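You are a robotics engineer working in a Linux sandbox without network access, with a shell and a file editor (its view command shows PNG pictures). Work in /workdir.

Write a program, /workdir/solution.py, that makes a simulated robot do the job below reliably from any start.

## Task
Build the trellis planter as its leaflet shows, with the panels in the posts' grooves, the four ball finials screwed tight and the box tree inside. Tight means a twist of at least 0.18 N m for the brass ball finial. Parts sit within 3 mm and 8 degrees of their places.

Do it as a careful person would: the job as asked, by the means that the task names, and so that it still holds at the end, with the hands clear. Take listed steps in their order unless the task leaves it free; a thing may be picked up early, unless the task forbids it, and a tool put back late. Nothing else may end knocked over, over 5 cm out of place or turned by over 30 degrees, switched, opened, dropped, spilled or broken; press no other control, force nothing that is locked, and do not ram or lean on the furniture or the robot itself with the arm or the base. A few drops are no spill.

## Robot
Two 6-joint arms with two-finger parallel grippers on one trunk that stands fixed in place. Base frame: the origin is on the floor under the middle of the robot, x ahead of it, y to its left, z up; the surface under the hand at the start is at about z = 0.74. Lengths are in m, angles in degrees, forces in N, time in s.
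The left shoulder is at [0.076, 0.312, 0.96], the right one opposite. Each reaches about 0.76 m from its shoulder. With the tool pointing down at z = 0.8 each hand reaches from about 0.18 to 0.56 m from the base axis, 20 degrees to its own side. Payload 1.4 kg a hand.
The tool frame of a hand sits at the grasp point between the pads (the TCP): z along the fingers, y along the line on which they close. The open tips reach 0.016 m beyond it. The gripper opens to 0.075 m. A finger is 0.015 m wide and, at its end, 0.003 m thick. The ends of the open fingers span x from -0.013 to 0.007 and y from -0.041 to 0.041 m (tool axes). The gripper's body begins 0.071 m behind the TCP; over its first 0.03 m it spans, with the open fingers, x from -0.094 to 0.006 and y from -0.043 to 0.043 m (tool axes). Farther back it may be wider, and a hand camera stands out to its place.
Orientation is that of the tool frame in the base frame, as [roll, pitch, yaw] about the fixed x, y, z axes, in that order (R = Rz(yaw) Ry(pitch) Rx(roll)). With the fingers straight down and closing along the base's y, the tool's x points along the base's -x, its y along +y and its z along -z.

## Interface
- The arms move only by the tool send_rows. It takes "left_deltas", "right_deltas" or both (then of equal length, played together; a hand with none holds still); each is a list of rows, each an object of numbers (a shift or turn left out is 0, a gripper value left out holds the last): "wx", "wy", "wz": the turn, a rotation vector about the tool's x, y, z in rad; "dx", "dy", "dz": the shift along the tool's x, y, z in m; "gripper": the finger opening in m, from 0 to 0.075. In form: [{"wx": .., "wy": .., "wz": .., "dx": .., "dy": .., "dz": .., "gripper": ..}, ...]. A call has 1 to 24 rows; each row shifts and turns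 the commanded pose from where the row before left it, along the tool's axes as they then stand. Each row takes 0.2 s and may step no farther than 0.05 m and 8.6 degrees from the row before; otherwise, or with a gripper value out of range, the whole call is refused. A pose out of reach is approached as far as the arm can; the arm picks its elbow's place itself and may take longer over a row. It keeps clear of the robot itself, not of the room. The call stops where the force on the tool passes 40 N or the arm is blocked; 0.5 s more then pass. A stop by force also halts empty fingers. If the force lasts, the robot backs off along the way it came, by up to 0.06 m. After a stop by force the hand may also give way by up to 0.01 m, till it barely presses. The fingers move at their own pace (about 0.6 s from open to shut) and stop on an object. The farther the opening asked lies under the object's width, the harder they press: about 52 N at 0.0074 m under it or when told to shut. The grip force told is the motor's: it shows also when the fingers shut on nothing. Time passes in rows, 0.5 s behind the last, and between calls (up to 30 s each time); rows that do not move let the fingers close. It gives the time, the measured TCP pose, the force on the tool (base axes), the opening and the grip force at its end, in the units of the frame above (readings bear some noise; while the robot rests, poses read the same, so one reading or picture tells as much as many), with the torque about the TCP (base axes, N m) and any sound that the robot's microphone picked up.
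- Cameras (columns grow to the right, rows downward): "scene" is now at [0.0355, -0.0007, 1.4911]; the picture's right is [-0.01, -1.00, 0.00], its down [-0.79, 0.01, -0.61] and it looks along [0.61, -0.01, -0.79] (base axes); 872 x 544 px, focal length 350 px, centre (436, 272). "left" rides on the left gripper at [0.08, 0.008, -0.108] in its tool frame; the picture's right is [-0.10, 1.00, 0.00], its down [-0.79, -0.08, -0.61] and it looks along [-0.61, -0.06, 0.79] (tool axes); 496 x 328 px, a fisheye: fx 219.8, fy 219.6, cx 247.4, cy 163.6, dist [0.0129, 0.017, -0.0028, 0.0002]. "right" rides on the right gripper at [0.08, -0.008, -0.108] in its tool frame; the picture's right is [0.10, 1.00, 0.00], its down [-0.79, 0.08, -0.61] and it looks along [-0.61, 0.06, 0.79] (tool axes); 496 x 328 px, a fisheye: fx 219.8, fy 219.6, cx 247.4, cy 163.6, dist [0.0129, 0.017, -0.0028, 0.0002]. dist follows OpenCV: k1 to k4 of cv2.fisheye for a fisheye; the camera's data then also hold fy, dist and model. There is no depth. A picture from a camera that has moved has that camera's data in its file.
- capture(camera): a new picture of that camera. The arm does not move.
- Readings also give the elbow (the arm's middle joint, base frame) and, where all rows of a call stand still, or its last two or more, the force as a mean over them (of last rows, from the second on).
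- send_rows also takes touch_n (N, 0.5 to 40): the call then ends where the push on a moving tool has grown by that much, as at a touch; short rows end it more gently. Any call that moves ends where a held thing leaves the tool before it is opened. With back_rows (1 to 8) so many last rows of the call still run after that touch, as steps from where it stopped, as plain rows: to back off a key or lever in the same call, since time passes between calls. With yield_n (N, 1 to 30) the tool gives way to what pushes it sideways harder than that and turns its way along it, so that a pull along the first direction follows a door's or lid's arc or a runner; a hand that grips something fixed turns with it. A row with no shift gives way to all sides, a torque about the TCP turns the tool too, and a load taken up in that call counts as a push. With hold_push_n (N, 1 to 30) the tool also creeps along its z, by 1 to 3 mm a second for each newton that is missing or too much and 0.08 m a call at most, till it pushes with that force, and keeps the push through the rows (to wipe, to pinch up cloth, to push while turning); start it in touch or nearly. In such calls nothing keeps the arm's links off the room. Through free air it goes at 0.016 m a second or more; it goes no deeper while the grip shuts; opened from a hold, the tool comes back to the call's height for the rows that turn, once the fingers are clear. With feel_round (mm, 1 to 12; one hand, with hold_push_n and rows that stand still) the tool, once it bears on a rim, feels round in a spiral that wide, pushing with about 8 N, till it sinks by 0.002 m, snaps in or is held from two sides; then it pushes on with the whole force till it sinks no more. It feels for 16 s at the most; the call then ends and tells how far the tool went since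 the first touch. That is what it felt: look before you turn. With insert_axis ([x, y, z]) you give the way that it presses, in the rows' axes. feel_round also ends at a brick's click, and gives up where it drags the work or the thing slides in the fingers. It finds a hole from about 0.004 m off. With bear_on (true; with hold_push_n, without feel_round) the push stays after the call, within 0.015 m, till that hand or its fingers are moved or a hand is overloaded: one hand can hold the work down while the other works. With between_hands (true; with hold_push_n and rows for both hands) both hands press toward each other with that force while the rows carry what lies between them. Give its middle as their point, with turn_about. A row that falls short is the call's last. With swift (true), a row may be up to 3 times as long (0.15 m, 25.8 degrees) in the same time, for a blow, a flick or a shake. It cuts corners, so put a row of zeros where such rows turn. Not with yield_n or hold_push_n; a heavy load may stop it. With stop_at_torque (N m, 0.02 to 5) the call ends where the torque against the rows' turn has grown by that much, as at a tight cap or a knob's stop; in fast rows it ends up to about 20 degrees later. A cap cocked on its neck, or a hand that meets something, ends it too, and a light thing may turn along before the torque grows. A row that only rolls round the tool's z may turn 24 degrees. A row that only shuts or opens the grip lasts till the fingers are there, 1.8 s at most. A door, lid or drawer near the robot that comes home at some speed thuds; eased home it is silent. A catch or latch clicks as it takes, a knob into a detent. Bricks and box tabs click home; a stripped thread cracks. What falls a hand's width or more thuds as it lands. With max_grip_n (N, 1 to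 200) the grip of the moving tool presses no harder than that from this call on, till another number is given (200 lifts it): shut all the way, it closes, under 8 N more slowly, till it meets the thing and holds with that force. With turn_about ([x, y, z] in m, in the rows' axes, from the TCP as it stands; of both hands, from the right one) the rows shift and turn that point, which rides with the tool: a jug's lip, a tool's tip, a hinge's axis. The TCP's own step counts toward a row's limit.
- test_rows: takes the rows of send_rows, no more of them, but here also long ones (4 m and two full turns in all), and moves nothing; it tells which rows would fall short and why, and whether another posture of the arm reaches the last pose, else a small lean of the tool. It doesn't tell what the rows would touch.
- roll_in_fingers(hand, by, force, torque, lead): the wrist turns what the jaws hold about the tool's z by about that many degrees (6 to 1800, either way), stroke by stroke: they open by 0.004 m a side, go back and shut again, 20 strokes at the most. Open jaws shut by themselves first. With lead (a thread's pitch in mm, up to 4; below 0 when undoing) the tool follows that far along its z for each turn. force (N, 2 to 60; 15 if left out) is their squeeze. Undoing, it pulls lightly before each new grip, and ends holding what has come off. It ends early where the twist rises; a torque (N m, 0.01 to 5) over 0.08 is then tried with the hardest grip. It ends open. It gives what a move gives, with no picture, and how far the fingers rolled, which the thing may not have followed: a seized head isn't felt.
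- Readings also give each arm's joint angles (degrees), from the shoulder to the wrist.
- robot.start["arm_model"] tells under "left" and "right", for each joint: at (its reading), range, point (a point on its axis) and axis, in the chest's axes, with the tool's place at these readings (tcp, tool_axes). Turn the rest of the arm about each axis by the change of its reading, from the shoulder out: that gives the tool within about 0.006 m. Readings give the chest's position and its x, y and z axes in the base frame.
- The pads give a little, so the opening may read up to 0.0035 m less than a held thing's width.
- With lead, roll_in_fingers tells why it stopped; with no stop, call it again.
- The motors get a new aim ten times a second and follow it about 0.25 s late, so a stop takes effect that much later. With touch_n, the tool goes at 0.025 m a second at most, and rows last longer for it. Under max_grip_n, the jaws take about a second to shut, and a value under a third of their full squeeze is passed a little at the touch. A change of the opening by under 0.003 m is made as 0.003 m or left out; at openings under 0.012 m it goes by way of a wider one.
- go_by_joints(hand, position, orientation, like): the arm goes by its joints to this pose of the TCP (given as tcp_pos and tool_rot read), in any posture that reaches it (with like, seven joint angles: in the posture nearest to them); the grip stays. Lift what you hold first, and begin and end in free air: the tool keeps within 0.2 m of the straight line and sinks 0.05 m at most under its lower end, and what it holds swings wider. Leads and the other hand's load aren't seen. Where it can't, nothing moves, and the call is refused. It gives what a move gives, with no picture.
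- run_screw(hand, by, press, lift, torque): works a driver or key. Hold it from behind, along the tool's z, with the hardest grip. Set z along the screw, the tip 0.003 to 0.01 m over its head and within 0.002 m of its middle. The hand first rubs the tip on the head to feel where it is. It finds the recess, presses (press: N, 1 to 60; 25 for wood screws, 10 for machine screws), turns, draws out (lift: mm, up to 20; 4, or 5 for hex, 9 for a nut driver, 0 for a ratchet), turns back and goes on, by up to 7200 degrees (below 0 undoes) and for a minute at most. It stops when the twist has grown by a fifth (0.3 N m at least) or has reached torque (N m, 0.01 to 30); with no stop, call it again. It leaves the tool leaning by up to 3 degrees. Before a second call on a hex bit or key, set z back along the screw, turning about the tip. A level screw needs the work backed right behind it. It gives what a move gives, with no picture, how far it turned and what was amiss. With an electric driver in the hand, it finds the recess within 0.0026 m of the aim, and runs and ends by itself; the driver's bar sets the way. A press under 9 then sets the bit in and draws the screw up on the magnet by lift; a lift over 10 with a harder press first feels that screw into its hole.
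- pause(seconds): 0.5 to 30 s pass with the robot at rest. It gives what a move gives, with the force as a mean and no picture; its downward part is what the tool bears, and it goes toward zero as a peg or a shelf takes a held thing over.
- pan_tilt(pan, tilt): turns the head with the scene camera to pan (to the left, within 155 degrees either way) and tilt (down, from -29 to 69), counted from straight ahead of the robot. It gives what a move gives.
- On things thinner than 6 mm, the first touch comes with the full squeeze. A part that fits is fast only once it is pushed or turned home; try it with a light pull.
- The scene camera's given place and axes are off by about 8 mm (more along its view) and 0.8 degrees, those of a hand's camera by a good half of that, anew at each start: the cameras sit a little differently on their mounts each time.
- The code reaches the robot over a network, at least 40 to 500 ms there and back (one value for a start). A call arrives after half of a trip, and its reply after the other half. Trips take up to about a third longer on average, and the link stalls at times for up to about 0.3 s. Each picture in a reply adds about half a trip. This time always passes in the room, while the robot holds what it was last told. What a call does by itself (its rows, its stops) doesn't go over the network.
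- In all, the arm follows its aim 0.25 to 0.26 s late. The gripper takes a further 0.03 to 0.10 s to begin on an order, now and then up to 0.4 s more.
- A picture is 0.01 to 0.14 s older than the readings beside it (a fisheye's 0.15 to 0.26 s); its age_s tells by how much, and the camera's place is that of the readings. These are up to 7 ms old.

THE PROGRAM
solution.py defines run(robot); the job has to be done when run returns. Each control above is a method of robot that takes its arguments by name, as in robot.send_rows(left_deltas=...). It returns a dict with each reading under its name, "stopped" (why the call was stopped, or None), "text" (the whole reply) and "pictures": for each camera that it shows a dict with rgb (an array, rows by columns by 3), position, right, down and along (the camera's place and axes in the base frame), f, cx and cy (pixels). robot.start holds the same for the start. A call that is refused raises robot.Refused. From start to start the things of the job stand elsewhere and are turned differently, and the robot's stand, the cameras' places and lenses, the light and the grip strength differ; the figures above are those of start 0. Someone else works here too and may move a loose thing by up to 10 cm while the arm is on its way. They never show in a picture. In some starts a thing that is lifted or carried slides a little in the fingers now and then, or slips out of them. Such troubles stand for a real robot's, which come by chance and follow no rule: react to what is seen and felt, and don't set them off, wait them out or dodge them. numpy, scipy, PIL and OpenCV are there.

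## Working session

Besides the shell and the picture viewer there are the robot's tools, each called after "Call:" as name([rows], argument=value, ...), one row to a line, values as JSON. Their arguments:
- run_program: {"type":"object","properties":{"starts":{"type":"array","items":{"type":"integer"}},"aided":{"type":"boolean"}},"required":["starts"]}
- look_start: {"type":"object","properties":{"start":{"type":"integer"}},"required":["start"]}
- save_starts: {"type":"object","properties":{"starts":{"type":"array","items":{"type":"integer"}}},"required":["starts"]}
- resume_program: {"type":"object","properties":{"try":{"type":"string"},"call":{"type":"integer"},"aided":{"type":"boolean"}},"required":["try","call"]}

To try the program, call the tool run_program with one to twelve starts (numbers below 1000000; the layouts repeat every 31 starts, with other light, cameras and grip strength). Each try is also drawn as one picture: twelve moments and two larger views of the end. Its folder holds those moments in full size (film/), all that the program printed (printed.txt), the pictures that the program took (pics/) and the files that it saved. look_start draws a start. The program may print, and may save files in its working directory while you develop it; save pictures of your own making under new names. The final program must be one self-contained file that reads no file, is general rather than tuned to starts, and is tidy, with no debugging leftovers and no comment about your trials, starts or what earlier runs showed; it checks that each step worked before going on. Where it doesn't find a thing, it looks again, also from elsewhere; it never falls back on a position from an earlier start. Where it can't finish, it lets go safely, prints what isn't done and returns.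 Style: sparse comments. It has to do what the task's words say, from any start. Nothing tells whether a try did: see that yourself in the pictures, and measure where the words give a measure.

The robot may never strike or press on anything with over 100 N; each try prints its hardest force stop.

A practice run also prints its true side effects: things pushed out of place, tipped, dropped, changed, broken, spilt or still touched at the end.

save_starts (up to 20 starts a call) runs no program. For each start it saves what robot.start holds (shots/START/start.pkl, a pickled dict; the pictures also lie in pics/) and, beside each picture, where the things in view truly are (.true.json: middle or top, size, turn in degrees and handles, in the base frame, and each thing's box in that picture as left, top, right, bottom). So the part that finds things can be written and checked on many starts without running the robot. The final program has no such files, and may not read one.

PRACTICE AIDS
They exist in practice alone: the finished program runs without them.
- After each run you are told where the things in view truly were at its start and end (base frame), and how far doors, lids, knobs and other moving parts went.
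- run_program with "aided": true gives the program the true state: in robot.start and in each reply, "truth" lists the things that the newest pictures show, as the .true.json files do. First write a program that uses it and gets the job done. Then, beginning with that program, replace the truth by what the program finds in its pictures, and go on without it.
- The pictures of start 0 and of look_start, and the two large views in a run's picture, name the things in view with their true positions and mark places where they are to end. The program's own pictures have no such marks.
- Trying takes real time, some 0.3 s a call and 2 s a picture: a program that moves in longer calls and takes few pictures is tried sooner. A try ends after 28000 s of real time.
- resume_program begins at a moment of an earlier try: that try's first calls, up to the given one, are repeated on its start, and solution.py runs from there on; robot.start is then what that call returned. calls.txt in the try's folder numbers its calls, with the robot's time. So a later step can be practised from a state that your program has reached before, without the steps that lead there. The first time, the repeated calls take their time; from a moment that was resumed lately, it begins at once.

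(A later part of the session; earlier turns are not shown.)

Call:
run_program(starts=[80,81,82,83,84,85,86,87,88,89,90,91])

```text
start 80: the program ran to its end; ended at 2994 s after 913 calls; force stops 0; side effects: none; picture: runs/032_start80/film.png
truly, at the start (base frame, m): slate base middle [0.554, 0.041, 0.807], turned -128.0 degrees; grooved corner post middle [0.353, 0.303, 0.791], turned -101.0 degrees; trellis panel middle [0.377, 0.43, 0.792], turned -101.0 degrees; grooved corner post middle [0.409, 0.292, 0.791], turned -11.0 degrees; trellis panel middle [0.434, 0.419, 0.792], turned -101.0 degrees; grooved corner post middle [0.466, 0.281, 0.791], turned 79.0 degrees; trellis panel middle [0.491, 0.408, 0.792], turned -101.0 degrees; grooved corner post middle [0.523, 0.269, 0.791], turned 169.0 degrees; trellis panel middle [0.548, 0.397, 0.792], turned -101.0 degrees; square top rim middle [0.479, -0.176, 0.762], turned -91.0 degrees; potted box tree middle [0.615, -0.215, 0.838], turned -76.0 degrees; brass ball finial middle [0.411, -0.302, 0.756], turned -103.0 degrees; brass ball finial middle [0.338, -0.271, 0.756], turned -79.0 degrees; brass ball finial middle [0.54, -0.282, 0.756], turned -93.0 degrees; brass ball finial middle [0.441, -0.351, 0.756], turned -123.0 degrees; panel rack middle [0.452, 0.36, 0.753], turned -101.0 degrees
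truly, at the end (base frame, m): slate base middle [0.334, 0.022, 0.807], turned -97.0 degrees; grooved corner post middle [0.286, 0.085, 0.809], turned -98.0 degrees; trellis panel middle [0.342, 0.077, 0.808], turned 173.0 degrees; grooved corner post middle [0.271, -0.027, 0.809], turned -8.0 degrees; trellis panel middle [0.279, 0.029, 0.808], turned 83.0 degrees; grooved corner post middle [0.397, 0.07, 0.809], turned 172.0 degrees; trellis panel middle [0.326, -0.035, 0.808], turned 172.0 degrees; grooved corner post middle [0.383, -0.041, 0.809], turned 85.0 degrees; trellis panel middle [0.389, 0.014, 0.808], turned 83.0 degrees; square top rim middle [0.335, 0.021, 0.857], turned -98.0 degrees; potted box tree middle [0.335, 0.022, 0.864], turned -35.0 degrees; brass ball finial middle [0.272, -0.027, 0.878], turned -78.0 degrees; brass ball finial middle [0.383, -0.041, 0.878], turned -61.0 degrees; brass ball finial middle [0.286, 0.085, 0.878], turned -87.0 degrees; brass ball finial middle [0.397, 0.07, 0.878], turned -94.0 degrees; glass drip pan middle [0.433, 0.555, 0.75], turned -90.0 degrees
reached clear_way/18 troubles ['slide_in/7: the panel does not go in', 'fetch_finial/9: the finial slipped out of the fingers'] 2 cpu 341

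start 81: the program ran to its end; ended at 2671 s after 653 calls; force stops 0; side effects: none; picture: runs/032_start81/film.png
truly, at the start (base frame, m): slate base middle [0.51, -0.007, 0.807], turned -92.0 degrees; grooved corner post middle [0.379, 0.192, 0.791], turned -83.0 degrees; trellis panel middle [0.364, 0.321, 0.792], turned -83.0 degrees; grooved corner post middle [0.437, 0.199, 0.791], turned 7.0 degrees; trellis panel middle [0.422, 0.328, 0.792], turned -83.0 degrees; grooved corner post middle [0.494, 0.205, 0.791], turned 97.0 degrees; trellis panel middle [0.48, 0.335, 0.792], turned -83.0 degrees; grooved corner post middle [0.552, 0.212, 0.791], turned -173.0 degrees; trellis panel middle [0.537, 0.341, 0.792], turned -83.0 degrees; square top rim middle [0.424, -0.192, 0.762], turned -97.0 degrees; potted box tree middle [0.616, -0.243, 0.838], turned -77.0 degrees; brass ball finial middle [0.291, -0.273, 0.756], turned -100.0 degrees; brass ball finial middle [0.522, -0.369, 0.756], turned -76.0 degrees; brass ball finial middle [0.399, -0.337, 0.756], turned -57.0 degrees; brass ball finial middle [0.517, -0.308, 0.756], turned -94.0 degrees; rim rest middle [0.424, -0.192, 0.748], turned -97.0 degrees
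truly, at the end (base frame, m): slate base middle [0.333, 0.032, 0.807], turned -90.0 degrees; grooved corner post middle [0.277, 0.089, 0.809], turned -90.0 degrees; trellis panel middle [0.333, 0.088, 0.808], turned 0.0 degrees; grooved corner post middle [0.277, -0.024, 0.809], turned 0.0 degrees; trellis panel middle [0.278, 0.032, 0.808], turned -90.0 degrees; grooved corner post middle [0.389, 0.088, 0.809], turned 178.0 degrees; trellis panel middle [0.334, -0.023, 0.808], turned 0.0 degrees; grooved corner post middle [0.389, -0.023, 0.809], turned 90.0 degrees; trellis panel middle [0.388, 0.032, 0.808], turned -90.0 degrees; square top rim middle [0.334, 0.033, 0.857], turned -91.0 degrees; potted box tree middle [0.335, 0.033, 0.864], turned -32.0 degrees; brass ball finial middle [0.278, -0.024, 0.878], turned -83.0 degrees; brass ball finial middle [0.39, -0.023, 0.878], turned -50.0 degrees; brass ball finial middle [0.277, 0.088, 0.878], turned -16.0 degrees; brass ball finial middle [0.389, 0.089, 0.878], turned -68.0 degrees; glass drip pan middle [0.433, 0.555, 0.75], turned -90.0 degrees
reached clear_way/18 troubles [] 0 cpu 165

start 82: the program ran to its end; ended at 2800 s after 827 calls; force stops 0; side effects: none; picture: runs/032_start82/film.png
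truly, at the start (base frame, m): slate base middle [0.563, 0.014, 0.807], turned -123.0 degrees; grooved corner post middle [0.397, 0.21, 0.791], turned -62.0 degrees; trellis panel middle [0.336, 0.325, 0.792], turned -62.0 degrees; grooved corner post middle [0.448, 0.238, 0.791], turned 28.0 degrees; trellis panel middle [0.387, 0.352, 0.792], turned -62.0 degrees; grooved corner post middle [0.499, 0.265, 0.791], turned 118.0 degrees; trellis panel middle [0.438, 0.38, 0.792], turned -62.0 degrees; grooved corner post middle [0.55, 0.293, 0.791], turned -152.0 degrees; trellis panel middle [0.489, 0.407, 0.792], turned -62.0 degrees; square top rim middle [0.453, -0.183, 0.762], turned -90.0 degrees; potted box tree middle [0.613, -0.191, 0.838], turned -91.0 degrees; brass ball finial middle [0.373, -0.294, 0.756], turned -124.0 degrees; brass ball finial middle [0.443, -0.419, 0.756], turned -62.0 degrees; brass ball finial middle [0.424, -0.309, 0.756], turned -59.0 degrees; brass ball finial middle [0.52, -0.329, 0.756], turned -95.0 degrees; rim rest middle [0.453, -0.183, 0.748], turned -90.0 degrees
truly, at the end (base frame, m): slate base middle [0.338, 0.021, 0.807], turned -94.0 degrees; grooved corner post middle [0.389, -0.039, 0.809], turned 176.0 degrees; trellis panel middle [0.343, 0.077, 0.808], turned -5.0 degrees; grooved corner post middle [0.286, 0.082, 0.809], turned -94.0 degrees; trellis panel middle [0.334, -0.034, 0.808], turned -5.0 degrees; grooved corner post middle [0.278, -0.03, 0.809], turned -4.0 degrees; trellis panel middle [0.283, 0.026, 0.808], turned -94.0 degrees; grooved corner post middle [0.398, 0.073, 0.809], turned 175.0 degrees; trellis panel middle [0.394, 0.017, 0.808], turned -94.0 degrees; square top rim middle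 [0.339, 0.02, 0.857], turned -95.0 degrees; potted box tree middle [0.338, 0.022, 0.864], turned -54.0 degrees; brass ball finial middle [0.39, -0.039, 0.878], turned -131.0 degrees; brass ball finial middle [0.287, 0.081, 0.878], turned 100.0 degrees; brass ball finial middle [0.278, -0.03, 0.878], turned -46.0 degrees; brass ball finial middle [0.398, 0.073, 0.878], turned -76.0 degrees; panel rack middle [0.438, 0.318, 0.753], turned -62.0 degrees
reached clear_way/18 troubles ['slide_in/0: the post slipped out of the fingers', 'stand_up/0: neither hand can get at it', 'thread_on/11: the finial slipped out of the fingers'] 3 cpu 261

start 83: the program ran to its end; ended at 1469 s after 699 calls; force stops 0; side effects: none; picture: runs/032_start83/film.png
truly, at the start (base frame, m): slate base middle [0.564, 0.009, 0.807], turned -93.0 degrees; grooved corner post middle [0.328, 0.225, 0.791], turned -74.0 degrees; trellis panel middle [0.291, 0.349, 0.792], turned -74.0 degrees; grooved corner post middle [0.384, 0.241, 0.791], turned 16.0 degrees; trellis panel middle [0.347, 0.366, 0.792], turned -74.0 degrees; grooved corner post middle [0.439, 0.258, 0.791], turned 106.0 degrees; trellis panel middle [0.402, 0.382, 0.792], turned -74.0 degrees; grooved corner post middle [0.495, 0.274, 0.791], turned -164.0 degrees; trellis panel middle [0.458, 0.399, 0.792], turned -74.0 degrees; square top rim middle [0.447, -0.19, 0.762], turned -89.0 degrees; potted box tree middle [0.622, -0.255, 0.838], turned -72.0 degrees; brass ball finial middle [0.304, -0.258, 0.756], turned -124.0 degrees; brass ball finial middle [0.355, -0.328, 0.756], turned -64.0 degrees; brass ball finial middle [0.511, -0.315, 0.756], turned -111.0 degrees; brass ball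 finial middle [0.429, -0.315, 0.756], turned -124.0 degrees; panel rack middle [0.39, 0.321, 0.753], turned -74.0 degrees
truly, at the end (base frame, m): slate base middle [0.324, 0.014, 0.807], turned -92.0 degrees; grooved corner post middle [0.27, 0.072, 0.809], turned -93.0 degrees; trellis panel middle [0.326, 0.07, 0.808], turned -2.0 degrees; grooved corner post middle [0.266, -0.04, 0.809], turned 3.0 degrees; trellis panel middle [0.268, 0.016, 0.808], turned -92.0 degrees; grooved corner post middle [0.382, 0.068, 0.809], turned -179.0 degrees; trellis panel middle [0.381, 0.012, 0.808], turned -92.0 degrees; grooved corner post middle [0.378, -0.044, 0.809], turned 85.0 degrees; trellis panel middle [0.323, -0.042, 0.808], turned -3.0 degrees; square top rim middle [0.401, -0.245, 0.763], turned -92.0 degrees; potted box tree middle [0.622, -0.255, 0.838], turned -72.0 degrees; brass ball finial middle [0.304, -0.258, 0.756], turned -124.0 degrees; brass ball finial middle [0.355, -0.328, 0.756], turned -64.0 degrees; brass ball finial middle [0.511, -0.315, 0.756], turned -111.0 degrees; brass ball finial middle [0.429, -0.315, 0.756], turned -124.0 degrees; panel rack middle [0.39, 0.321, 0.753], turned -74.0 degrees
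Stopped because the fingers missed the rim. Not done: 1 x rim to fit, 4 x finial to fit, 1 x tree to fit, 4 x finial to tighten
reached fetch_rim/8 troubles ['slide_in/8: the rim slipped out of the fingers', 'fetch_rim/8: the fingers missed the rim', 'fetch_rim/8: the fingers missed the rim', 'fetch_rim/8: the fingers missed the rim', 'fetch_rim/8: the fingers missed the rim', 'fetch_rim/8: the fingers missed the rim'] 8 cpu 193

start 84: the program ran to its end; ended at 2217 s after 684 calls; force stops 0; side effects: none; picture: runs/032_start84/film.png
truly, at the start (base frame, m): slate base middle [0.522, -0.011, 0.807], turned -81.0 degrees; grooved corner post middle [0.372, 0.204, 0.791], turned -84.0 degrees; trellis panel middle [0.358, 0.334, 0.792], turned -84.0 degrees; grooved corner post middle [0.429, 0.21, 0.791], turned 6.0 degrees; trellis panel middle [0.416, 0.34, 0.792], turned -84.0 degrees; grooved corner post middle [0.487, 0.216, 0.791], turned 96.0 degrees; trellis panel middle [0.474, 0.345, 0.792], turned -84.0 degrees; grooved corner post middle [0.545, 0.222, 0.791], turned -174.0 degrees; trellis panel middle [0.532, 0.351, 0.792], turned -84.0 degrees; square top rim middle [0.388, -0.201, 0.762], turned -85.0 degrees; potted box tree middle [0.608, -0.181, 0.838], turned -91.0 degrees; brass ball finial middle [0.532, -0.24, 0.756], turned -66.0 degrees; brass ball finial middle [0.525, -0.354, 0.756], turned -105.0 degrees; brass ball finial middle [0.591, -0.354, 0.756], turned -79.0 degrees; brass ball finial middle [0.587, -0.417, 0.756], turned -121.0 degrees; rim rest middle [0.388, -0.201, 0.748], turned -85.0 degrees
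truly, at the end (base frame, m): slate base middle [0.324, 0.024, 0.807], turned -89.0 degrees; grooved corner post middle [0.267, 0.079, 0.809], turned -89.0 degrees; trellis panel middle [0.323, 0.081, 0.808], turned 1.0 degrees; grooved corner post middle [0.269, -0.032, 0.809], turned 0.0 degrees; trellis panel middle [0.325, -0.031, 0.808], turned 1.0 degrees; grooved corner post middle [0.38, 0.081, 0.809], turned -179.0 degrees; trellis panel middle [0.381, 0.025, 0.808], turned -89.0 degrees; grooved corner post middle [0.381, -0.031, 0.809], turned 88.0 degrees; trellis panel middle [0.269, 0.024, 0.808], turned 91.0 degrees; square top rim middle [0.323, 0.024, 0.857], turned -90.0 degrees; potted box tree middle [0.323, 0.026, 0.864], turned -52.0 degrees; brass ball finial middle [0.268, 0.08, 0.878], turned -34.0 degrees; brass ball finial middle [0.269, -0.032, 0.878], turned -68.0 degrees; brass ball finial middle [0.38, 0.081, 0.878], turned -43.0 degrees; brass ball finial middle [0.381, -0.031, 0.878], turned -89.0 degrees; glass drip pan middle [0.433, 0.555, 0.75], turned -90.0 degrees
reached clear_way/18 troubles [] 0 cpu 175

start 85: the program ran to its end; ended at 2200 s after 634 calls; force stops 0; side effects: none; picture: runs/032_start85/film.png
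truly, at the start (base frame, m): slate base middle [0.545, 0.013, 0.807], turned -103.0 degrees; grooved corner post middle [0.337, 0.297, 0.791], turned -111.0 degrees; trellis panel middle [0.384, 0.418, 0.792], turned -111.0 degrees; grooved corner post middle [0.391, 0.276, 0.791], turned -21.0 degrees; trellis panel middle [0.438, 0.397, 0.792], turned -111.0 degrees; grooved corner post middle [0.445, 0.255, 0.791], turned 69.0 degrees; trellis panel middle [0.492, 0.377, 0.792], turned -111.0 degrees; grooved corner post middle [0.5, 0.234, 0.791], turned 159.0 degrees; trellis panel middle [0.546, 0.356, 0.792], turned -111.0 degrees; square top rim middle [0.463, -0.181, 0.762], turned -81.0 degrees; potted box tree middle [0.631, -0.236, 0.838], turned -95.0 degrees; brass ball finial middle [0.4, -0.302, 0.756], turned -75.0 degrees; brass ball finial middle [0.533, -0.349, 0.756], turned -74.0 degrees; brass ball finial middle [0.486, -0.308, 0.756], turned -82.0 degrees; brass ball finial middle [0.394, -0.361, 0.756], turned -122.0 degrees; rim rest middle [0.463, -0.181, 0.748], turned -81.0 degrees
truly, at the end (base frame, m): slate base middle [0.328, 0.019, 0.807], turned -87.0 degrees; grooved corner post middle [0.381, 0.079, 0.809], turned -175.0 degrees; trellis panel middle [0.324, 0.075, 0.808], turned -177.0 degrees; grooved corner post middle [0.268, 0.072, 0.809], turned -87.0 degrees; trellis panel middle [0.273, 0.017, 0.808], turned 94.0 degrees; grooved corner post middle [0.275, -0.04, 0.809], turned 3.0 degrees; trellis panel middle [0.385, 0.023, 0.808], turned 93.0 degrees; grooved corner post middle [0.387, -0.033, 0.809], turned 94.0 degrees; trellis panel middle [0.332, -0.037, 0.808], turned -177.0 degrees; square top rim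 middle [0.328, 0.02, 0.857], turned -87.0 degrees; potted box tree middle [0.329, 0.021, 0.864], turned -49.0 degrees; brass ball finial middle [0.269, 0.072, 0.878], turned -48.0 degrees; brass ball finial middle [0.387, -0.033, 0.878], turned -62.0 degrees; brass ball finial middle [0.276, -0.04, 0.878], turned -47.0 degrees; brass ball finial middle [0.381, 0.079, 0.878], turned -119.0 degrees; glass drip pan middle [0.433, 0.555, 0.75], turned -90.0 degrees
reached clear_way/18 troubles [] 0 cpu 169

start 86: the program ran to its end; ended at 2793 s after 803 calls; force stops 0; side effects: none; picture: runs/032_start86/film.png
truly, at the start (base frame, m): slate base middle [0.563, 0.009, 0.807], turned -90.0 degrees; grooved corner post middle [0.319, 0.273, 0.791], turned -104.0 degrees; trellis panel middle [0.351, 0.399, 0.792], turned -104.0 degrees; grooved corner post middle [0.375, 0.259, 0.791], turned -14.0 degrees; trellis panel middle [0.407, 0.385, 0.792], turned -104.0 degrees; grooved corner post middle [0.431, 0.244, 0.791], turned 76.0 degrees; trellis panel middle [0.463, 0.371, 0.792], turned -104.0 degrees; grooved corner post middle [0.488, 0.23, 0.791], turned 166.0 degrees; trellis panel middle [0.519, 0.356, 0.792], turned -104.0 degrees; square top rim middle [0.415, -0.187, 0.762], turned -107.0 degrees; potted box tree middle [0.643, -0.238, 0.838], turned -93.0 degrees; brass ball finial middle [0.521, -0.363, 0.756], turned -106.0 degrees; brass ball finial middle [0.375, -0.349, 0.756], turned -108.0 degrees; brass ball finial middle [0.548, -0.289, 0.756], turned -80.0 degrees; brass ball finial middle [0.428, -0.311, 0.756], turned -52.0 degrees; rim rest middle [0.415, -0.187, 0.748], turned -107.0 degrees
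truly, at the end (base frame, m): slate base middle [0.327, 0.017, 0.807], turned -91.0 degrees; grooved corner post middle [0.384, 0.072, 0.809], turned 179.0 degrees; trellis panel middle [0.327, 0.073, 0.808], turned 179.0 degrees; grooved corner post middle [0.272, 0.075, 0.809], turned -93.0 degrees; trellis panel middle [0.27, 0.019, 0.808], turned 89.0 degrees; grooved corner post middle [0.269, -0.038, 0.809], turned -1.0 degrees; trellis panel middle [0.383, 0.016, 0.808], turned 88.0 degrees; grooved corner post middle [0.381, -0.04, 0.809], turned 89.0 degrees; trellis panel middle [0.325, -0.039, 0.808], turned 179.0 degrees; square top rim middle [0.326, 0.016, 0.857], turned -91.0 degrees; potted box tree middle [0.326, 0.018, 0.864], turned -52.0 degrees; brass ball finial middle [0.382, -0.04, 0.878], turned -63.0 degrees; brass ball finial middle [0.27, -0.038, 0.878], turned -89.0 degrees; brass ball finial middle [0.272, 0.074, 0.878], turned -47.0 degrees; brass ball finial middle [0.384, 0.072, 0.878], turned -42.0 degrees; glass drip pan middle [0.433, 0.555, 0.75], turned -90.0 degrees
reached clear_way/18 troubles ['thread_on/11: the finial slipped out of the fingers'] 1 cpu 225

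start 87: the program ran to its end; ended at 1143 s after 444 calls; force stops 0; side effects: none; picture: runs/032_start87/film.png
truly, at the start (base frame, m): slate base middle [0.523, 0.022, 0.807], turned -81.0 degrees; grooved corner post middle [0.348, 0.245, 0.791], turned -99.0 degrees; trellis panel middle [0.368, 0.374, 0.792], turned -99.0 degrees; grooved corner post middle [0.406, 0.237, 0.791], turned -9.0 degrees; trellis panel middle [0.425, 0.365, 0.792], turned -99.0 degrees; grooved corner post middle [0.463, 0.228, 0.791], turned 81.0 degrees; trellis panel middle [0.482, 0.357, 0.792], turned -99.0 degrees; grooved corner post middle [0.52, 0.22, 0.791], turned 171.0 degrees; trellis panel middle [0.54, 0.348, 0.792], turned -99.0 degrees; square top rim middle [0.454, -0.182, 0.762], turned -77.0 degrees; potted box tree middle [0.609, -0.214, 0.838], turned -91.0 degrees; brass ball finial middle [0.331, -0.211, 0.756], turned -76.0 degrees; brass ball finial middle [0.489, -0.425, 0.756], turned -67.0 degrees; brass ball finial middle [0.351, -0.306, 0.756], turned -96.0 degrees; brass ball finial middle [0.446, -0.36, 0.756], turned -91.0 degrees; glass drip pan middle [0.433, 0.555, 0.75], turned -90.0 degrees
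truly, at the end (base frame, m): slate base middle [0.316, 0.019, 0.807], turned -92.0 degrees; grooved corner post middle [0.374, 0.073, 0.809], turned 178.0 degrees; trellis panel middle [0.368, 0.374, 0.792], turned -99.0 degrees; grooved corner post middle [0.263, 0.077, 0.809], turned -92.0 degrees; trellis panel middle [0.425, 0.365, 0.792], turned -99.0 degrees; grooved corner post middle [0.371, -0.039, 0.809], turned 87.0 degrees; trellis panel middle [0.482, 0.357, 0.792], turned -99.0 degrees; grooved corner post middle [0.3, -0.445, 0.783], turned 69.0 degrees; trellis panel middle [0.54, 0.348, 0.792], turned -99.0 degrees; square top rim middle [0.454, -0.182, 0.762], turned -77.0 degrees; potted box tree middle [0.609, -0.214, 0.838], turned -91.0 degrees; brass ball finial middle [0.331, -0.211, 0.756], turned -76.0 degrees; brass ball finial middle [0.489, -0.425, 0.756], turned -67.0 degrees; brass ball finial middle [0.351, -0.306, 0.756], turned -96.0 degrees; brass ball finial middle [0.446, -0.36, 0.756], turned -91.0 degrees; glass drip pan middle [0.433, 0.555, 0.75], turned -90.0 degrees
Stopped because neither hand can get at it. Not done: 1 x post to fit, 4 x panel to fit, 1 x rim to fit, 4 x finial to fit, 1 x tree to fit, 4 x finial to tighten
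reached seek/3 troubles ['slide_in/2: the post slipped out of the fingers', 'fetch_post/3: the fingers missed the post', 'fetch_post/3: the fingers missed the post', 'fetch_post/3: neither hand can get at it', 'fetch_post/3: neither hand can get at it', 'fetch_post/3: neither hand can get at it'] 8 cpu 184

start 88: the program ran to its end; ended at 2712 s after 674 calls; force stops 0; side effects: none; picture: runs/032_start88/film.png
truly, at the start (base frame, m): slate base middle [0.521, 0.079, 0.807], turned -88.0 degrees; grooved corner post middle [0.351, 0.226, 0.791], turned -84.0 degrees; trellis panel middle [0.337, 0.355, 0.792], turned -84.0 degrees; grooved corner post middle [0.409, 0.232, 0.791], turned 6.0 degrees; trellis panel middle [0.395, 0.361, 0.792], turned -84.0 degrees; grooved corner post middle [0.467, 0.238, 0.791], turned 96.0 degrees; trellis panel middle [0.453, 0.367, 0.792], turned -84.0 degrees; grooved corner post middle [0.524, 0.244, 0.791], turned -174.0 degrees; trellis panel middle [0.51, 0.374, 0.792], turned -84.0 degrees; square top rim middle [0.456, -0.107, 0.762], turned -103.0 degrees; potted box tree middle [0.611, -0.164, 0.838], turned -90.0 degrees; brass ball finial middle [0.359, -0.234, 0.756], turned -65.0 degrees; brass ball finial middle [0.545, -0.284, 0.756], turned -112.0 degrees; brass ball finial middle [0.471, -0.244, 0.756], turned -84.0 degrees; brass ball finial middle [0.453, -0.32, 0.756], turned -55.0 degrees; glass drip pan middle [0.433, 0.605, 0.75], turned -90.0 degrees
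truly, at the end (base frame, m): slate base middle [0.352, 0.076, 0.807], turned -92.0 degrees; grooved corner post middle [0.298, 0.134, 0.809], turned -92.0 degrees; trellis panel middle [0.354, 0.132, 0.808], turned -2.0 degrees; grooved corner post middle [0.294, 0.022, 0.809], turned -3.0 degrees; trellis panel middle [0.297, 0.079, 0.808], turned -92.0 degrees; grooved corner post middle [0.406, 0.018, 0.809], turned 88.0 degrees; trellis panel middle [0.407, 0.074, 0.808], turned -92.0 degrees; grooved corner post middle [0.41, 0.13, 0.809], turned 177.0 degrees; trellis panel middle [0.35, 0.019, 0.808], turned -2.0 degrees; square top rim middle [0.353, 0.077, 0.857], turned -92.0 degrees; potted box tree middle [0.352, 0.077, 0.864], turned -50.0 degrees; brass ball finial middle [0.406, 0.018, 0.878], turned -55.0 degrees; brass ball finial middle [0.298, 0.134, 0.878], turned -75.0 degrees; brass ball finial middle [0.41, 0.13, 0.878], turned -83.0 degrees; brass ball finial middle [0.294, 0.022, 0.878], turned -18.0 degrees; panel rack middle [0.43, 0.31, 0.753], turned -84.0 degrees
reached clear_way/18 troubles [] 0 cpu 172

start 89: the program ran to its end; ended at 2982 s after 913 calls; force stops 0; side effects: none; picture: runs/032_start89/film.png
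truly, at the start (base frame, m): slate base middle [0.563, 0.027, 0.807], turned -78.0 degrees; grooved corner post middle [0.482, 0.191, 0.791], turned -66.0 degrees; trellis panel middle [0.43, 0.31, 0.792], turned -66.0 degrees; grooved corner post middle [0.535, 0.214, 0.791], turned 24.0 degrees; trellis panel middle [0.483, 0.333, 0.792], turned -66.0 degrees; grooved corner post middle [0.588, 0.238, 0.791], turned 114.0 degrees; trellis panel middle [0.536, 0.357, 0.792], turned -66.0 degrees; grooved corner post middle [0.641, 0.261, 0.791], turned -156.0 degrees; trellis panel middle [0.589, 0.38, 0.792], turned -66.0 degrees; square top rim middle [0.343, -0.147, 0.762], turned -119.0 degrees; potted box tree middle [0.652, -0.161, 0.838], turned -100.0 degrees; brass ball finial middle [0.408, -0.3, 0.756], turned -119.0 degrees; brass ball finial middle [0.382, -0.398, 0.756], turned -78.0 degrees; brass ball finial middle [0.569, -0.326, 0.756], turned -62.0 degrees; brass ball finial middle [0.503, -0.363, 0.756], turned -116.0 degrees; glass drip pan middle [0.433, 0.555, 0.75], turned -90.0 degrees
truly, at the end (base frame, m): slate base middle [0.325, 0.058, 0.807], turned -93.0 degrees; grooved corner post middle [0.272, 0.116, 0.809], turned -93.0 degrees; trellis panel middle [0.328, 0.113, 0.808], turned -3.0 degrees; grooved corner post middle [0.266, 0.005, 0.809], turned -3.0 degrees; trellis panel middle [0.27, 0.06, 0.808], turned -93.0 degrees; grooved corner post middle [0.378, -0.001, 0.809], turned 89.0 degrees; trellis panel middle [0.321, 0.002, 0.808], turned -3.0 degrees; grooved corner post middle [0.384, 0.111, 0.809], turned 176.0 degrees; trellis panel middle [0.38, 0.055, 0.808], turned -93.0 degrees; square top rim middle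 [0.324, 0.057, 0.857], turned 177.0 degrees; potted box tree middle [0.326, 0.057, 0.864], turned -59.0 degrees; brass ball finial middle [0.266, 0.004, 0.878], turned 15.0 degrees; brass ball finial middle [0.378, -0.001, 0.878], turned -38.0 degrees; brass ball finial middle [0.384, 0.111, 0.878], turned -36.0 degrees; brass ball finial middle [0.272, 0.116, 0.878], turned -68.0 degrees; glass drip pan middle [0.433, 0.555, 0.75], turned -90.0 degrees
reached clear_way/18 troubles ['fetch_rim/8: the rim slipped out of the fingers', 'thread_on/10: the finial slipped out of the fingers', 'fetch_finial/10: the finial slipped out of the fingers'] 3 cpu 288

start 90: the program ran to its end; ended at 2932 s after 747 calls; force stops 0; side effects: none; picture: runs/032_start90/film.png
truly, at the start (base frame, m): slate base middle [0.541, -0.008, 0.807], turned -96.0 degrees; grooved corner post middle [0.42, 0.274, 0.791], turned -78.0 degrees; trellis panel middle [0.394, 0.401, 0.792], turned -78.0 degrees; grooved corner post middle [0.477, 0.286, 0.791], turned 12.0 degrees; trellis panel middle [0.451, 0.413, 0.792], turned -78.0 degrees; grooved corner post middle [0.534, 0.298, 0.791], turned 102.0 degrees; trellis panel middle [0.508, 0.425, 0.792], turned -78.0 degrees; grooved corner post middle [0.591, 0.309, 0.791], turned -168.0 degrees; trellis panel middle [0.564, 0.437, 0.792], turned -78.0 degrees; square top rim middle [0.558, -0.194, 0.762], turned -85.0 degrees; potted box tree middle [0.707, -0.228, 0.838], turned -84.0 degrees; brass ball finial middle [0.35, -0.262, 0.756], turned -59.0 degrees; brass ball finial middle [0.408, -0.291, 0.756], turned -97.0 degrees; brass ball finial middle [0.448, -0.193, 0.756], turned -112.0 degrees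; brass ball finial middle [0.458, -0.316, 0.756], turned -107.0 degrees; rim rest middle [0.558, -0.194, 0.748], turned -85.0 degrees
truly, at the end (base frame, m): slate base middle [0.336, 0.022, 0.807], turned -87.0 degrees; grooved corner post middle [0.277, 0.075, 0.809], turned -87.0 degrees; trellis panel middle [0.334, 0.078, 0.808], turned 3.0 degrees; grooved corner post middle [0.284, -0.037, 0.809], turned 3.0 degrees; trellis panel middle [0.281, 0.018, 0.808], turned -87.0 degrees; grooved corner post middle [0.389, 0.081, 0.809], turned -177.0 degrees; trellis panel middle [0.34, -0.034, 0.808], turned 4.0 degrees; grooved corner post middle [0.395, -0.031, 0.809], turned 91.0 degrees; trellis panel middle [0.393, 0.025, 0.808], turned 93.0 degrees; square top rim middle [0.337, 0.022, 0.857], turned -87.0 degrees; potted box tree middle [0.337, 0.023, 0.864], turned -41.0 degrees; brass ball finial middle [0.284, -0.037, 0.878], turned -48.0 degrees; brass ball finial middle [0.395, -0.031, 0.878], turned -155.0 degrees; brass ball finial middle [0.277, 0.075, 0.878], turned -89.0 degrees; brass ball finial middle [0.389, 0.081, 0.878], turned -118.0 degrees; panel rack middle [0.49, 0.365, 0.753], turned -78.0 degrees
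reached clear_way/18 troubles [] 0 cpu 186

start 91: the program ran to its end; ended at 2707 s after 760 calls; force stops 0; side effects: none; picture: runs/032_start91/film.png
truly, at the start (base frame, m): slate base middle [0.618, 0.016, 0.807], turned -79.0 degrees; grooved corner post middle [0.494, 0.182, 0.791], turned -66.0 degrees; trellis panel middle [0.441, 0.301, 0.792], turned -66.0 degrees; grooved corner post middle [0.547, 0.206, 0.791], turned 24.0 degrees; trellis panel middle [0.494, 0.324, 0.792], turned -66.0 degrees; grooved corner post middle [0.6, 0.229, 0.791], turned 114.0 degrees; trellis panel middle [0.547, 0.348, 0.792], turned -66.0 degrees; grooved corner post middle [0.653, 0.253, 0.791], turned -156.0 degrees; trellis panel middle [0.6, 0.371, 0.792], turned -66.0 degrees; square top rim middle [0.459, -0.166, 0.762], turned -87.0 degrees; potted box tree middle [0.69, -0.146, 0.838], turned -75.0 degrees; brass ball finial middle [0.346, -0.287, 0.756], turned -105.0 degrees; brass ball finial middle [0.396, -0.387, 0.756], turned -64.0 degrees; brass ball finial middle [0.542, -0.316, 0.756], turned -78.0 degrees; brass ball finial middle [0.588, -0.374, 0.756], turned -79.0 degrees; rim rest middle [0.459, -0.166, 0.748], turned -87.0 degrees
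truly, at the end (base frame, m): slate base middle [0.329, 0.039, 0.807], turned -81.0 degrees; grooved corner post middle [0.265, 0.086, 0.809], turned -81.0 degrees; trellis panel middle [0.32, 0.095, 0.808], turned 9.0 degrees; grooved corner post middle [0.283, -0.025, 0.809], turned 9.0 degrees; trellis panel middle [0.275, 0.031, 0.808], turned -81.0 degrees; grooved corner post middle [0.393, -0.008, 0.809], turned 97.0 degrees; trellis panel middle [0.338, -0.016, 0.808], turned 9.0 degrees; grooved corner post middle [0.376, 0.103, 0.809], turned -171.0 degrees; trellis panel middle [0.385, 0.049, 0.808], turned -81.0 degrees; square top rim middle [0.33, 0.04, 0.857], turned -81.0 degrees; potted box tree middle [0.33, 0.04, 0.864], turned -37.0 degrees; brass ball finial middle [0.376, 0.103, 0.878], turned -87.0 degrees; brass ball finial middle [0.283, -0.025, 0.878], turned -18.0 degrees; brass ball finial middle [0.265, 0.086, 0.878], turned -133.0 degrees; brass ball finial middle [0.393, -0.008, 0.878], turned -52.0 degrees; glass drip pan middle [0.483, 0.555, 0.75], turned -90.0 degrees
reached clear_way/18 troubles ['fetch_finial/11: the finial is not where it was'] 1 cpu 215
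```

```bash
cd /workdir; for s in 83 87; do echo "=== $s"; awk '/TROUBLE/{f=1} f' runs/032_start$s/log.txt | grep -v '^      guess\|^  File\|^    \S\|^           \|Traceback\|run_path\|^gaps\|^     *~' | cut -c1-170 | head -90; done
```

```text
=== 83
TROUBLE slide_in/8 the rim slipped out of the fingers call 396
== regroup/8 call 396 t 789 real 1177
   look 212 call 403 base+panel+post 0.92 moved [ 0.1 -3.   0.1] [-0.  -0.1  3.1] (0.7s)
   look 213 call 403 tree 0.95 moved [-1.5 -3.  -0. ] [0. 0. 0.] (0.1s)
== seek/8 call 407 t 805 real 1198
cost 1 of 38
   look 214 call 412 base+panel+post 0.62 moved [ 1.2 -0.9 -0.7] [-0.1 -0.  -0.1] (0.6s)
peer 215 right [ 0.416 -0.232  0.757] [441.3 -213.9 801.0 | 180.0 19.7 -169.1]
cost 1 of 39
   look 216 call 416 base+panel+post 0.72 moved [-2.8  2.   1.7] [0.1 0.1 0.4] (0.7s)
peer 217 right [ 0.46  -0.175  0.757] [466.9 -135.8 801.6 | -179.9 0.1 -117.8]
cost 1 of 40
peer 218 right [ 0.46  -0.171  0.757] [489.8 -173.5 800.1 | -179.8 19.8 153.0]
cost 1 of 44
   look 219 call 424 base+panel+post 0.70 moved [-0.1 -0.6 -0.4] [-0.1  0.1  0. ] (0.6s)
peer 220 right [ 0.435 -0.178  0.757] [470.1 -153.8 804.5 | -179.9 0.4 -161.9]
cost 1 of 40
   look 221 call 428 base+panel+post 0.74 moved [0.7 0.  0.1] [ 0.  -0.1 -0. ] (0.6s)
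peer 222 right [ 0.46  -0.173  0.757] [483.1 -153.5 800.8 | 179.9 19.7 -162.5]
cost 12 of 34
   look 223 call 433 base+panel+post 0.83 moved [-0.7 -1.4  0.4] [-0.1  0.1  0. ] (0.9s)
peer 224 left [0.328 0.025 0.766] [294.9 48.6 908.6 | -180.0 19.3 134.2]
cost 16 of 34
   look 225 call 439 base+panel+post 0.72 moved [-0.2  3.3  2. ] [ 0.4 -0.1  0. ] (0.9s)
peer 226 right [0.325 0.019 0.766] [317.7 -25.5 908.8 | 179.8 19.7 -85.0]
cost 13 of 34
   look 227 call 443 base+panel+post 0.70 moved [2.1 0.8 1.9] [ 0.2 -0.1 -0.2] (0.9s)
   look 228 call 443 rack 0.82 moved [ 1.6 -1.9 -0. ] [-0. -0. -0.] (0.1s)
peer 229 right [0.323 0.014 0.766] [314.9 26.7 859.6 | 179.9 20.0 -174.8]
   look 230 call 443 rim 0.51 moved [ 4.7 -4.8 -2.5] [ 1.2 -1.8  0.2] (0.7s)
FOUND rim None [334.3 6.1 845.3 | -6.8 1.7 -5.2] tilt 7 
== fetch_rim/8 call 443 t 913 real 1320
cost 1 of 25
way left rim [334.3 6.1 845.3 | -6.8 1.7 -5.2] tool [278.0 16.0 863.2 | -178.3 16.8 85.3]
   look 231 call 449 rim 0.47 moved [ 4.9 -1.4  2.1] [-2.  -0.8  6.3] (0.3s)
   look 232 call 449 rim 0.57 moved [ 4.4 25.5 -2.5] [0.1 1.1 6. ] (0.4s)
   look 233 call 451 rim 0.47 moved [-0.6  2.6 -1.7] [ 0.1  0.  -0.5] (0.3s)
   look 234 call 451 rim 0.44 moved [0. 0. 0.] [ 0.  0. -0.] (0.3s)
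   look 235 call 453 rim 0.42 moved [-0.3  1.  -0.6] [ 0.2  0.1 -1.2] (0.3s)
   look 236 call 453 rim 0.47 moved [0. 0. 0.] [ 0.  0. -0.] (0.4s)
settled left [-0.2 -0.2  0.9] q [ 48.  18. 110.  41.  77. -41.]
TROUBLE fetch_rim/8 the fingers missed the rim call 455
== regroup/8 call 455 t 943 real 1354
   look 237 call 463 base+panel+post 0.89 moved [-0.  -3.1  0.1] [-0.  -0.   2.8] (0.6s)
   look 238 call 463 tree 0.94 moved [ -1.5 -10.8  -0.1] [0. 0. 0.] (0.2s)
== seek/8 call 467 t 963 real 1378
cost 11 of 34
   look 239 call 472 base+panel+post 0.68 moved [-2.6  1.5  1.3] [0.2 0.  0.3] (1.0s)
peer 240 right [0.328 0.025 0.766] [292.0 -0.5 907.6 | -180.0 19.8 -129.5]
cost 16 of 33
   look 241 call 477 base+panel+post 0.82 moved [-1.6  0.   2.2] [-0.   0.1 -0.2] (0.9s)
   look 242 call 477 rack 0.90 moved [-1.3 -2.8 -0.5] [-0.1  0.   0. ] (0.1s)
peer 243 left [0.325 0.025 0.766] [341.4 17.5 907.8 | 180.0 -0.0 179.0]
cost 16 of 34
   look 244 call 481 base+panel+post 0.77 moved [ 1.4 -2.2  0.6] [-0.4 -0.   0.4] (0.9s)
peer 245 left [0.324 0.02  0.766] [316.6 57.6 909.5 | -179.9 19.8 88.1]
   look 246 call 481 rim 0.53 moved [-0.4 -3.5 -4.1] [-2.3  3.8 -2.4] (0.3s)
FOUND rim None [319.5 19.1 837.1 | -19.7 3.5 -1.6] tilt 20 
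== fetch_rim/8 call 481 t 999 real 1419
cost 3 of 34
way right rim [319.5 19.1 837.1 | -19.7 3.5 -1.6] tool [377.8 14.9 850.1 | 176.4 10.3 -92.2]
   look 247 call 485 rim 0.53 moved [-4.6  3.  -0.5] [-4.  -3.4  2.1] (0.3s)
   look 248 call 485 rim 0.56 moved [0. 0. 0.] [-0. -0.  0.] (0.5s)
   look 249 call 487 rim 0.54 moved [-1.  -3.2 -0.8] [-0.3 -0.1  0.8] (0.3s)
   look 250 call 487 rim 0.49 moved [0. 0. 0.] [-0. -0.  0.] (0.3s)
   look 251 call 489 rim 0.53 moved [ 0.3  0.1 -0.6] [-0.1  0.  -0. ] (0.3s)
   look 252 call 489 rim 0.51 moved [0. 0. 0.] [-0. -0.  0.] (0.4s)
settled right [-0.1 -0.2  1.9] q [ 48.  46.  68.  62.  86. -43.]
TROUBLE fetch_rim/8 the fingers missed the rim call 492
== regroup/8 call 492 t 1027 real 1453
   look 253 call 500 base+panel+post 0.89 moved [-0.4 -2.9 -0.1] [ 0.  -0.1  2.6] (0.7s)
   look 254 call 500 tree 0.94 moved [ -1.5 -11.1  -0. ] [0. 0. 0.] (0.2s)
== seek/8 call 504 t 1046 real 1477
cost 11 of 34
   look 255 call 509 base+panel+post 0.71 moved [ 0.3 -0.2  1. ] [ 0.  -0.1  0.2] (1.0s)
   look 256 call 509 rack 0.76 moved [-0.6  0.  -0.1] [-0.   0.   0.2] (0.1s)
peer 257 right [0.327 0.025 0.766] [291.8 1.6 910.5 | 179.9 20.1 -129.5]
cost 16 of 33
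   look 258 call 513 base+panel+post 0.70 moved [-0.5  0.5  0. ] [ 0.2  0.  -0.1] (0.9s)
peer 259 right [0.325 0.027 0.766] [316.1 -17.3 909.9 | 179.9 19.8 -84.4]
cost 16 of 33
   look 260 call 519 base+panel+post 0.86 moved [-0.6  0.9  1. ] [-0.2  0.2  0.1] (0.9s)
peer 261 left [0.325 0.034 0.766] [317.1 18.2 909.5 | 180.0 0.0 89.8]
   look 262 call 519 rim 0.60 moved [ 0.  -0.5  1.6] [-1.8  1.7  0.4] (0.3s)
FOUND rim None [316.8 30.8 855.7 | 0.8 14.3 0.5] tilt 14 
== fetch_rim/8 call 519 t 1083 real 1520
cost 3 of 40
way left rim [316.8 30.8 855.7 | 0.8 14.3 0.5] tool [265.0 35.6 885.6 | -164.9 18.5 95.4]
   look 263 call 522 rim 0.50 moved [ 1.8  5.5 -2.8] [-5.4  1.2 -4.4] (0.4s)
   look 264 call 522 rim 0.45 moved [0. 0. 0.] [0. 0. 0.] (0.5s)
=== 87
TROUBLE slide_in/2 the post slipped out of the fingers call 160
== regroup/2 call 160 t 338 real 435
   look 76 call 165 base+post 0.91 moved [-1.   1.5 -0.3] [ 0.   0.  -3.3] (0.4s)
   look 77 call 165 panel+post+rack 0.89 moved [-6.   0.5  0. ] [ 0.  -0.  -0.3] (0.4s)
   look 78 call 165 rim 0.90 moved [4.1 0.9 0.2] [-0. -0. -3.] (0.1s)
   look 79 call 165 tree 0.88 moved [ 0.8 -3.8 -0.1] [ 0.  0. -0.] (0.1s)
== seek/2 call 165 t 346 real 444
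cost 1 of 32
   look 80 call 170 base+post 0.78 moved [-0.6  1.2 -0.5] [ 0.1 -0.1  0.7] (0.4s)
   look 81 call 170 panel+post+rack 0.77 moved [-2.   0.4  0.4] [0.1 0.1 0.3] (0.6s)
peer 82 left [0.463 0.233 0.748] [479.1 224.4 868.8 | -179.8 0.2 170.5]
cost 1 of 34
   look 83 call 174 panel+post+rack 0.68 moved [ 1.8 -0.8  1.4] [-0.1 -0.2  0.5] (0.7s)
peer 84 left [0.484 0.228 0.748] [462.9 208.7 867.8 | 179.6 19.9 -144.8]
cost 1 of 34
   look 85 call 178 base+post 0.83 moved [ 0.9  2.6 -3.3] [ 0.4 -0.2 -0.3] (0.5s)
   look 86 call 178 panel+post+rack 0.79 moved [0.6 0.  0.3] [ 0.1 -0.1 -0.1] (0.5s)
peer 87 left [0.485 0.229 0.748] [438.2 283.3 869.2 | -179.4 34.9 126.0]
   look 88 call 178 post 0.83 moved [ 0.4 -1.  -0.1] [0.1 0.  0. ] (0.2s)
FOUND post None [470.5 230.8 760.6 | 22.3 -3.9 81.8] tilt 23 
== fetch_post/2 call 178 t 388 real 487
cost 34 of 12
way left post [470.5 230.8 760.6 | 22.3 -3.9 81.8] tool [496.5 222.1 833.4 | 176.1 2.7 171.6]
   look 89 call 181 post 0.83 moved [-1.3  3.3 -0.8] [-0.4 -0.2 -0.7] (0.2s)
   look 90 call 183 post 0.83 moved [-0.2 -0.7  1.7] [-0.2 -0.5  0.1] (0.2s)
   look 91 call 185 post 0.82 moved [ 0.  -0.1  0.5] [-0.1 -0.1  0. ] (0.2s)
settled left [ 1.2 -0.1  0.1] q [11. 50. 65. 61. 93.  2.]
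   look 92 call 189 post 0.79 moved [-0.7  0.4 -0.3] [0.3 0.3 0.2] (0.2s)
   look 93 call 189 post 0.78 moved [0. 0. 0.] [0. 0. 0.] (0.2s)
gap 0.0233
== slide_in/2 call 189 t 412 real 511
   look 94 call 193 base+post 0.80 moved [-0.  -1.9  0.9] [-0.3 -0.  -0.3] (0.4s)
   look 95 call 193 post 0.83 moved [-0.  -0.5 -0.2] [0.  0.  0.1] (0.1s)
   look 96 call 193 post 0.83 moved [0. 0. 0.] [0. 0. 0.] (0.2s)
seen [0. 0.] [  0.2   2.4 124.4] tilt 0.5 
   look 97 call 195 base+post 0.82 moved [0.4 0.1 0.3] [-0.1  0.  -0. ] (0.4s)
   look 98 call 195 post 0.82 moved [ 0.  -0.1 -0.1] [ 0.  -0.   0.1] (0.2s)
   look 99 call 195 post 0.82 moved [0. 0. 0.] [0. 0. 0.] (0.2s)
seen [0. 0.] [ -0.5  -0.2 116.4] tilt 0.2 
   look 100 call 197 base+post 0.83 moved [-0.5 -0.9 -0.3] [-0.1  0.1  0. ] (0.4s)
   look 101 call 197 post 0.83 moved [ 0.  -0.1 -0.1] [ 0. -0.  0.] (0.2s)
   look 102 call 197 post 0.83 moved [0. 0. 0.] [0. 0. 0.] (0.2s)
seen [0. 0.] [ -0.9   1.  107.6] tilt 0.4 
missed [0. 0.] [ -0.9   1.  107.6] tilt 0.4 
   look 103 call 199 base+post 0.84 moved [ 0.2 -0.6  0.3] [-0.1 -0.   0. ] (0.4s)
   look 104 call 199 post 0.82 moved [ 0.  -0.1 -0. ] [-0.1 -0.   0. ] (0.2s)
   look 105 call 199 post 0.82 moved [0. 0. 0.] [0. 0. 0.] (0.2s)
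seen [ 0.5 -0.5] [ -2.5   2.8 124.6] tilt 0.3 
   look 106 call 201 base+post 0.82 moved [-0.5 -0.7 -0. ] [-0.1  0.  -0. ] (0.4s)
   look 107 call 201 post 0.82 moved [ 0. -0. -0.] [ 0. -0.  0.] (0.2s)
   look 108 call 201 post 0.82 moved [0. 0. 0.] [0. 0. 0.] (0.2s)
seen [ 0.5 -0.5] [  0.5   1.  116.8] tilt 0.3 
   look 109 call 203 base+post 0.84 moved [ 0.   0.3 -0.2] [-0.   0.1  0.2] (0.4s)
   look 110 call 203 post 0.83 moved [ 0.  -0.1 -0.1] [-0. -0.  0.] (0.2s)
   look 111 call 203 post 0.83 moved [0. 0. 0.] [0. 0. 0.] (0.2s)
seen [ 0.5 -0.5] [ -0.8   0.2 107.5] tilt 0.9 
missed [ 0.5 -0.5] [ -0.8   0.2 107.5] tilt 0.9 
   look 112 call 205 base+post 0.81 moved [ 0.4 -0.1  0.3] [-0.1 -0.  -0. ] (0.4s)
   look 113 call 205 post 0.82 moved [ 0. -0. -0.] [-0. -0.  0.] (0.1s)
   look 114 call 205 post 0.82 moved [0. 0. 0.] [0. 0. 0.] (0.2s)
seen [1.5 0. ] [ -2.1   1.3 124.6] tilt 0.3 
   look 115 call 207 base+post 0.82 moved [0.8 0.3 0.3] [-0. -0. -0.] (0.4s)
   look 116 call 207 post 0.83 moved [ 0. -0. -0.] [ 0.1 -0.   0. ] (0.2s)
   look 117 call 207 post 0.83 moved [0. 0. 0.] [0. 0. 0.] (0.2s)
seen [1.5 0. ] [ -1.2   0.4 117.1] tilt 0.4 
   look 118 call 209 base+post 0.83 moved [-0.7 -0.3 -0.1] [-0.1  0.1 -0.1] (0.4s)
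   look 119 call 209 post 0.82 moved [ 0. -0. -0.] [ 0. -0. -0.] (0.1s)
   look 120 call 209 post 0.82 moved [0. 0. 0.] [0. 0. 0.] (0.2s)
seen [1.5 0. ] [ 0.4  0.5 95.8] tilt 0.2 
down [1.5 0. ] [ 1.7 -1.5  3.2] tilt 0.4 
   look 121 call 217 base+post 0.82 moved [-1.1 -1.8 -0.5] [-0.2  0.2  0.2] (0.4s)
   confirmed 0.78 of 150
seated post [0.1 -0.2 1.4 | 0.1 0.0 -0.8] 
== fetch_post/3 call 217 t 474 real 634
cost 3 of 24
way left post [519.6 225.6 748.0 | -0.0 -0.0 173.3] tool [519.3 222.7 826.5 | 180.0 10.0 -96.7]
   look 122 call 221 panel+post+rack 0.65 moved [-2.   0.8 -0.6] [ 0.   0.3 -0.6] (0.6s)
   look 123 call 223 panel+post+rack 0.63 moved [-1.3 -1.1 -0.4] [0.1 0.2 0.1] (0.6s)
   look 124 call 225 panel+post+rack 0.63 moved [0.5 2.3 0.3] [ 0.  -0.1 -0.1] (0.6s)
settled left [-0.3 -0.4 -0.7] q [  8.  49.  69.  62. 100.  90.]
TROUBLE fetch_post/3 the fingers missed the post call 227
== regroup/3 call 227 t 499 real 662
   look 125 call 234 base+post 0.90 moved [-1.6  0.7 -0.2] [-0.  -0.  -3.2] (0.5s)
   look 126 call 234 panel+post+rack 0.78 moved [-5.9 -7.7  0. ] [ 0.  -0.   0.1] (0.4s)
   look 127 call 234 panel+post+rack 0.59 moved [0. 0. 0.] [0. 0. 0.] (0.4s)
   look 128 call 234 panel+post+rack 0.33 moved [0. 0. 0.] [0. 0. 0.] (0.4s)
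   look 129 call 234 panel+post+rack 0.47 moved [0. 0. 0.] [0. 0. 0.] (0.4s)
   look 130 call 234 rim 0.89 moved [4.2 0.5 0.2] [-0. -0. -3.] (0.2s)
   look 131 call 234 tree 0.91 moved [-6.8 -4.  -0.1] [ 0. -0. -0.] (0.2s)
== fetch_post/3 call 234 t 513 real 682
```

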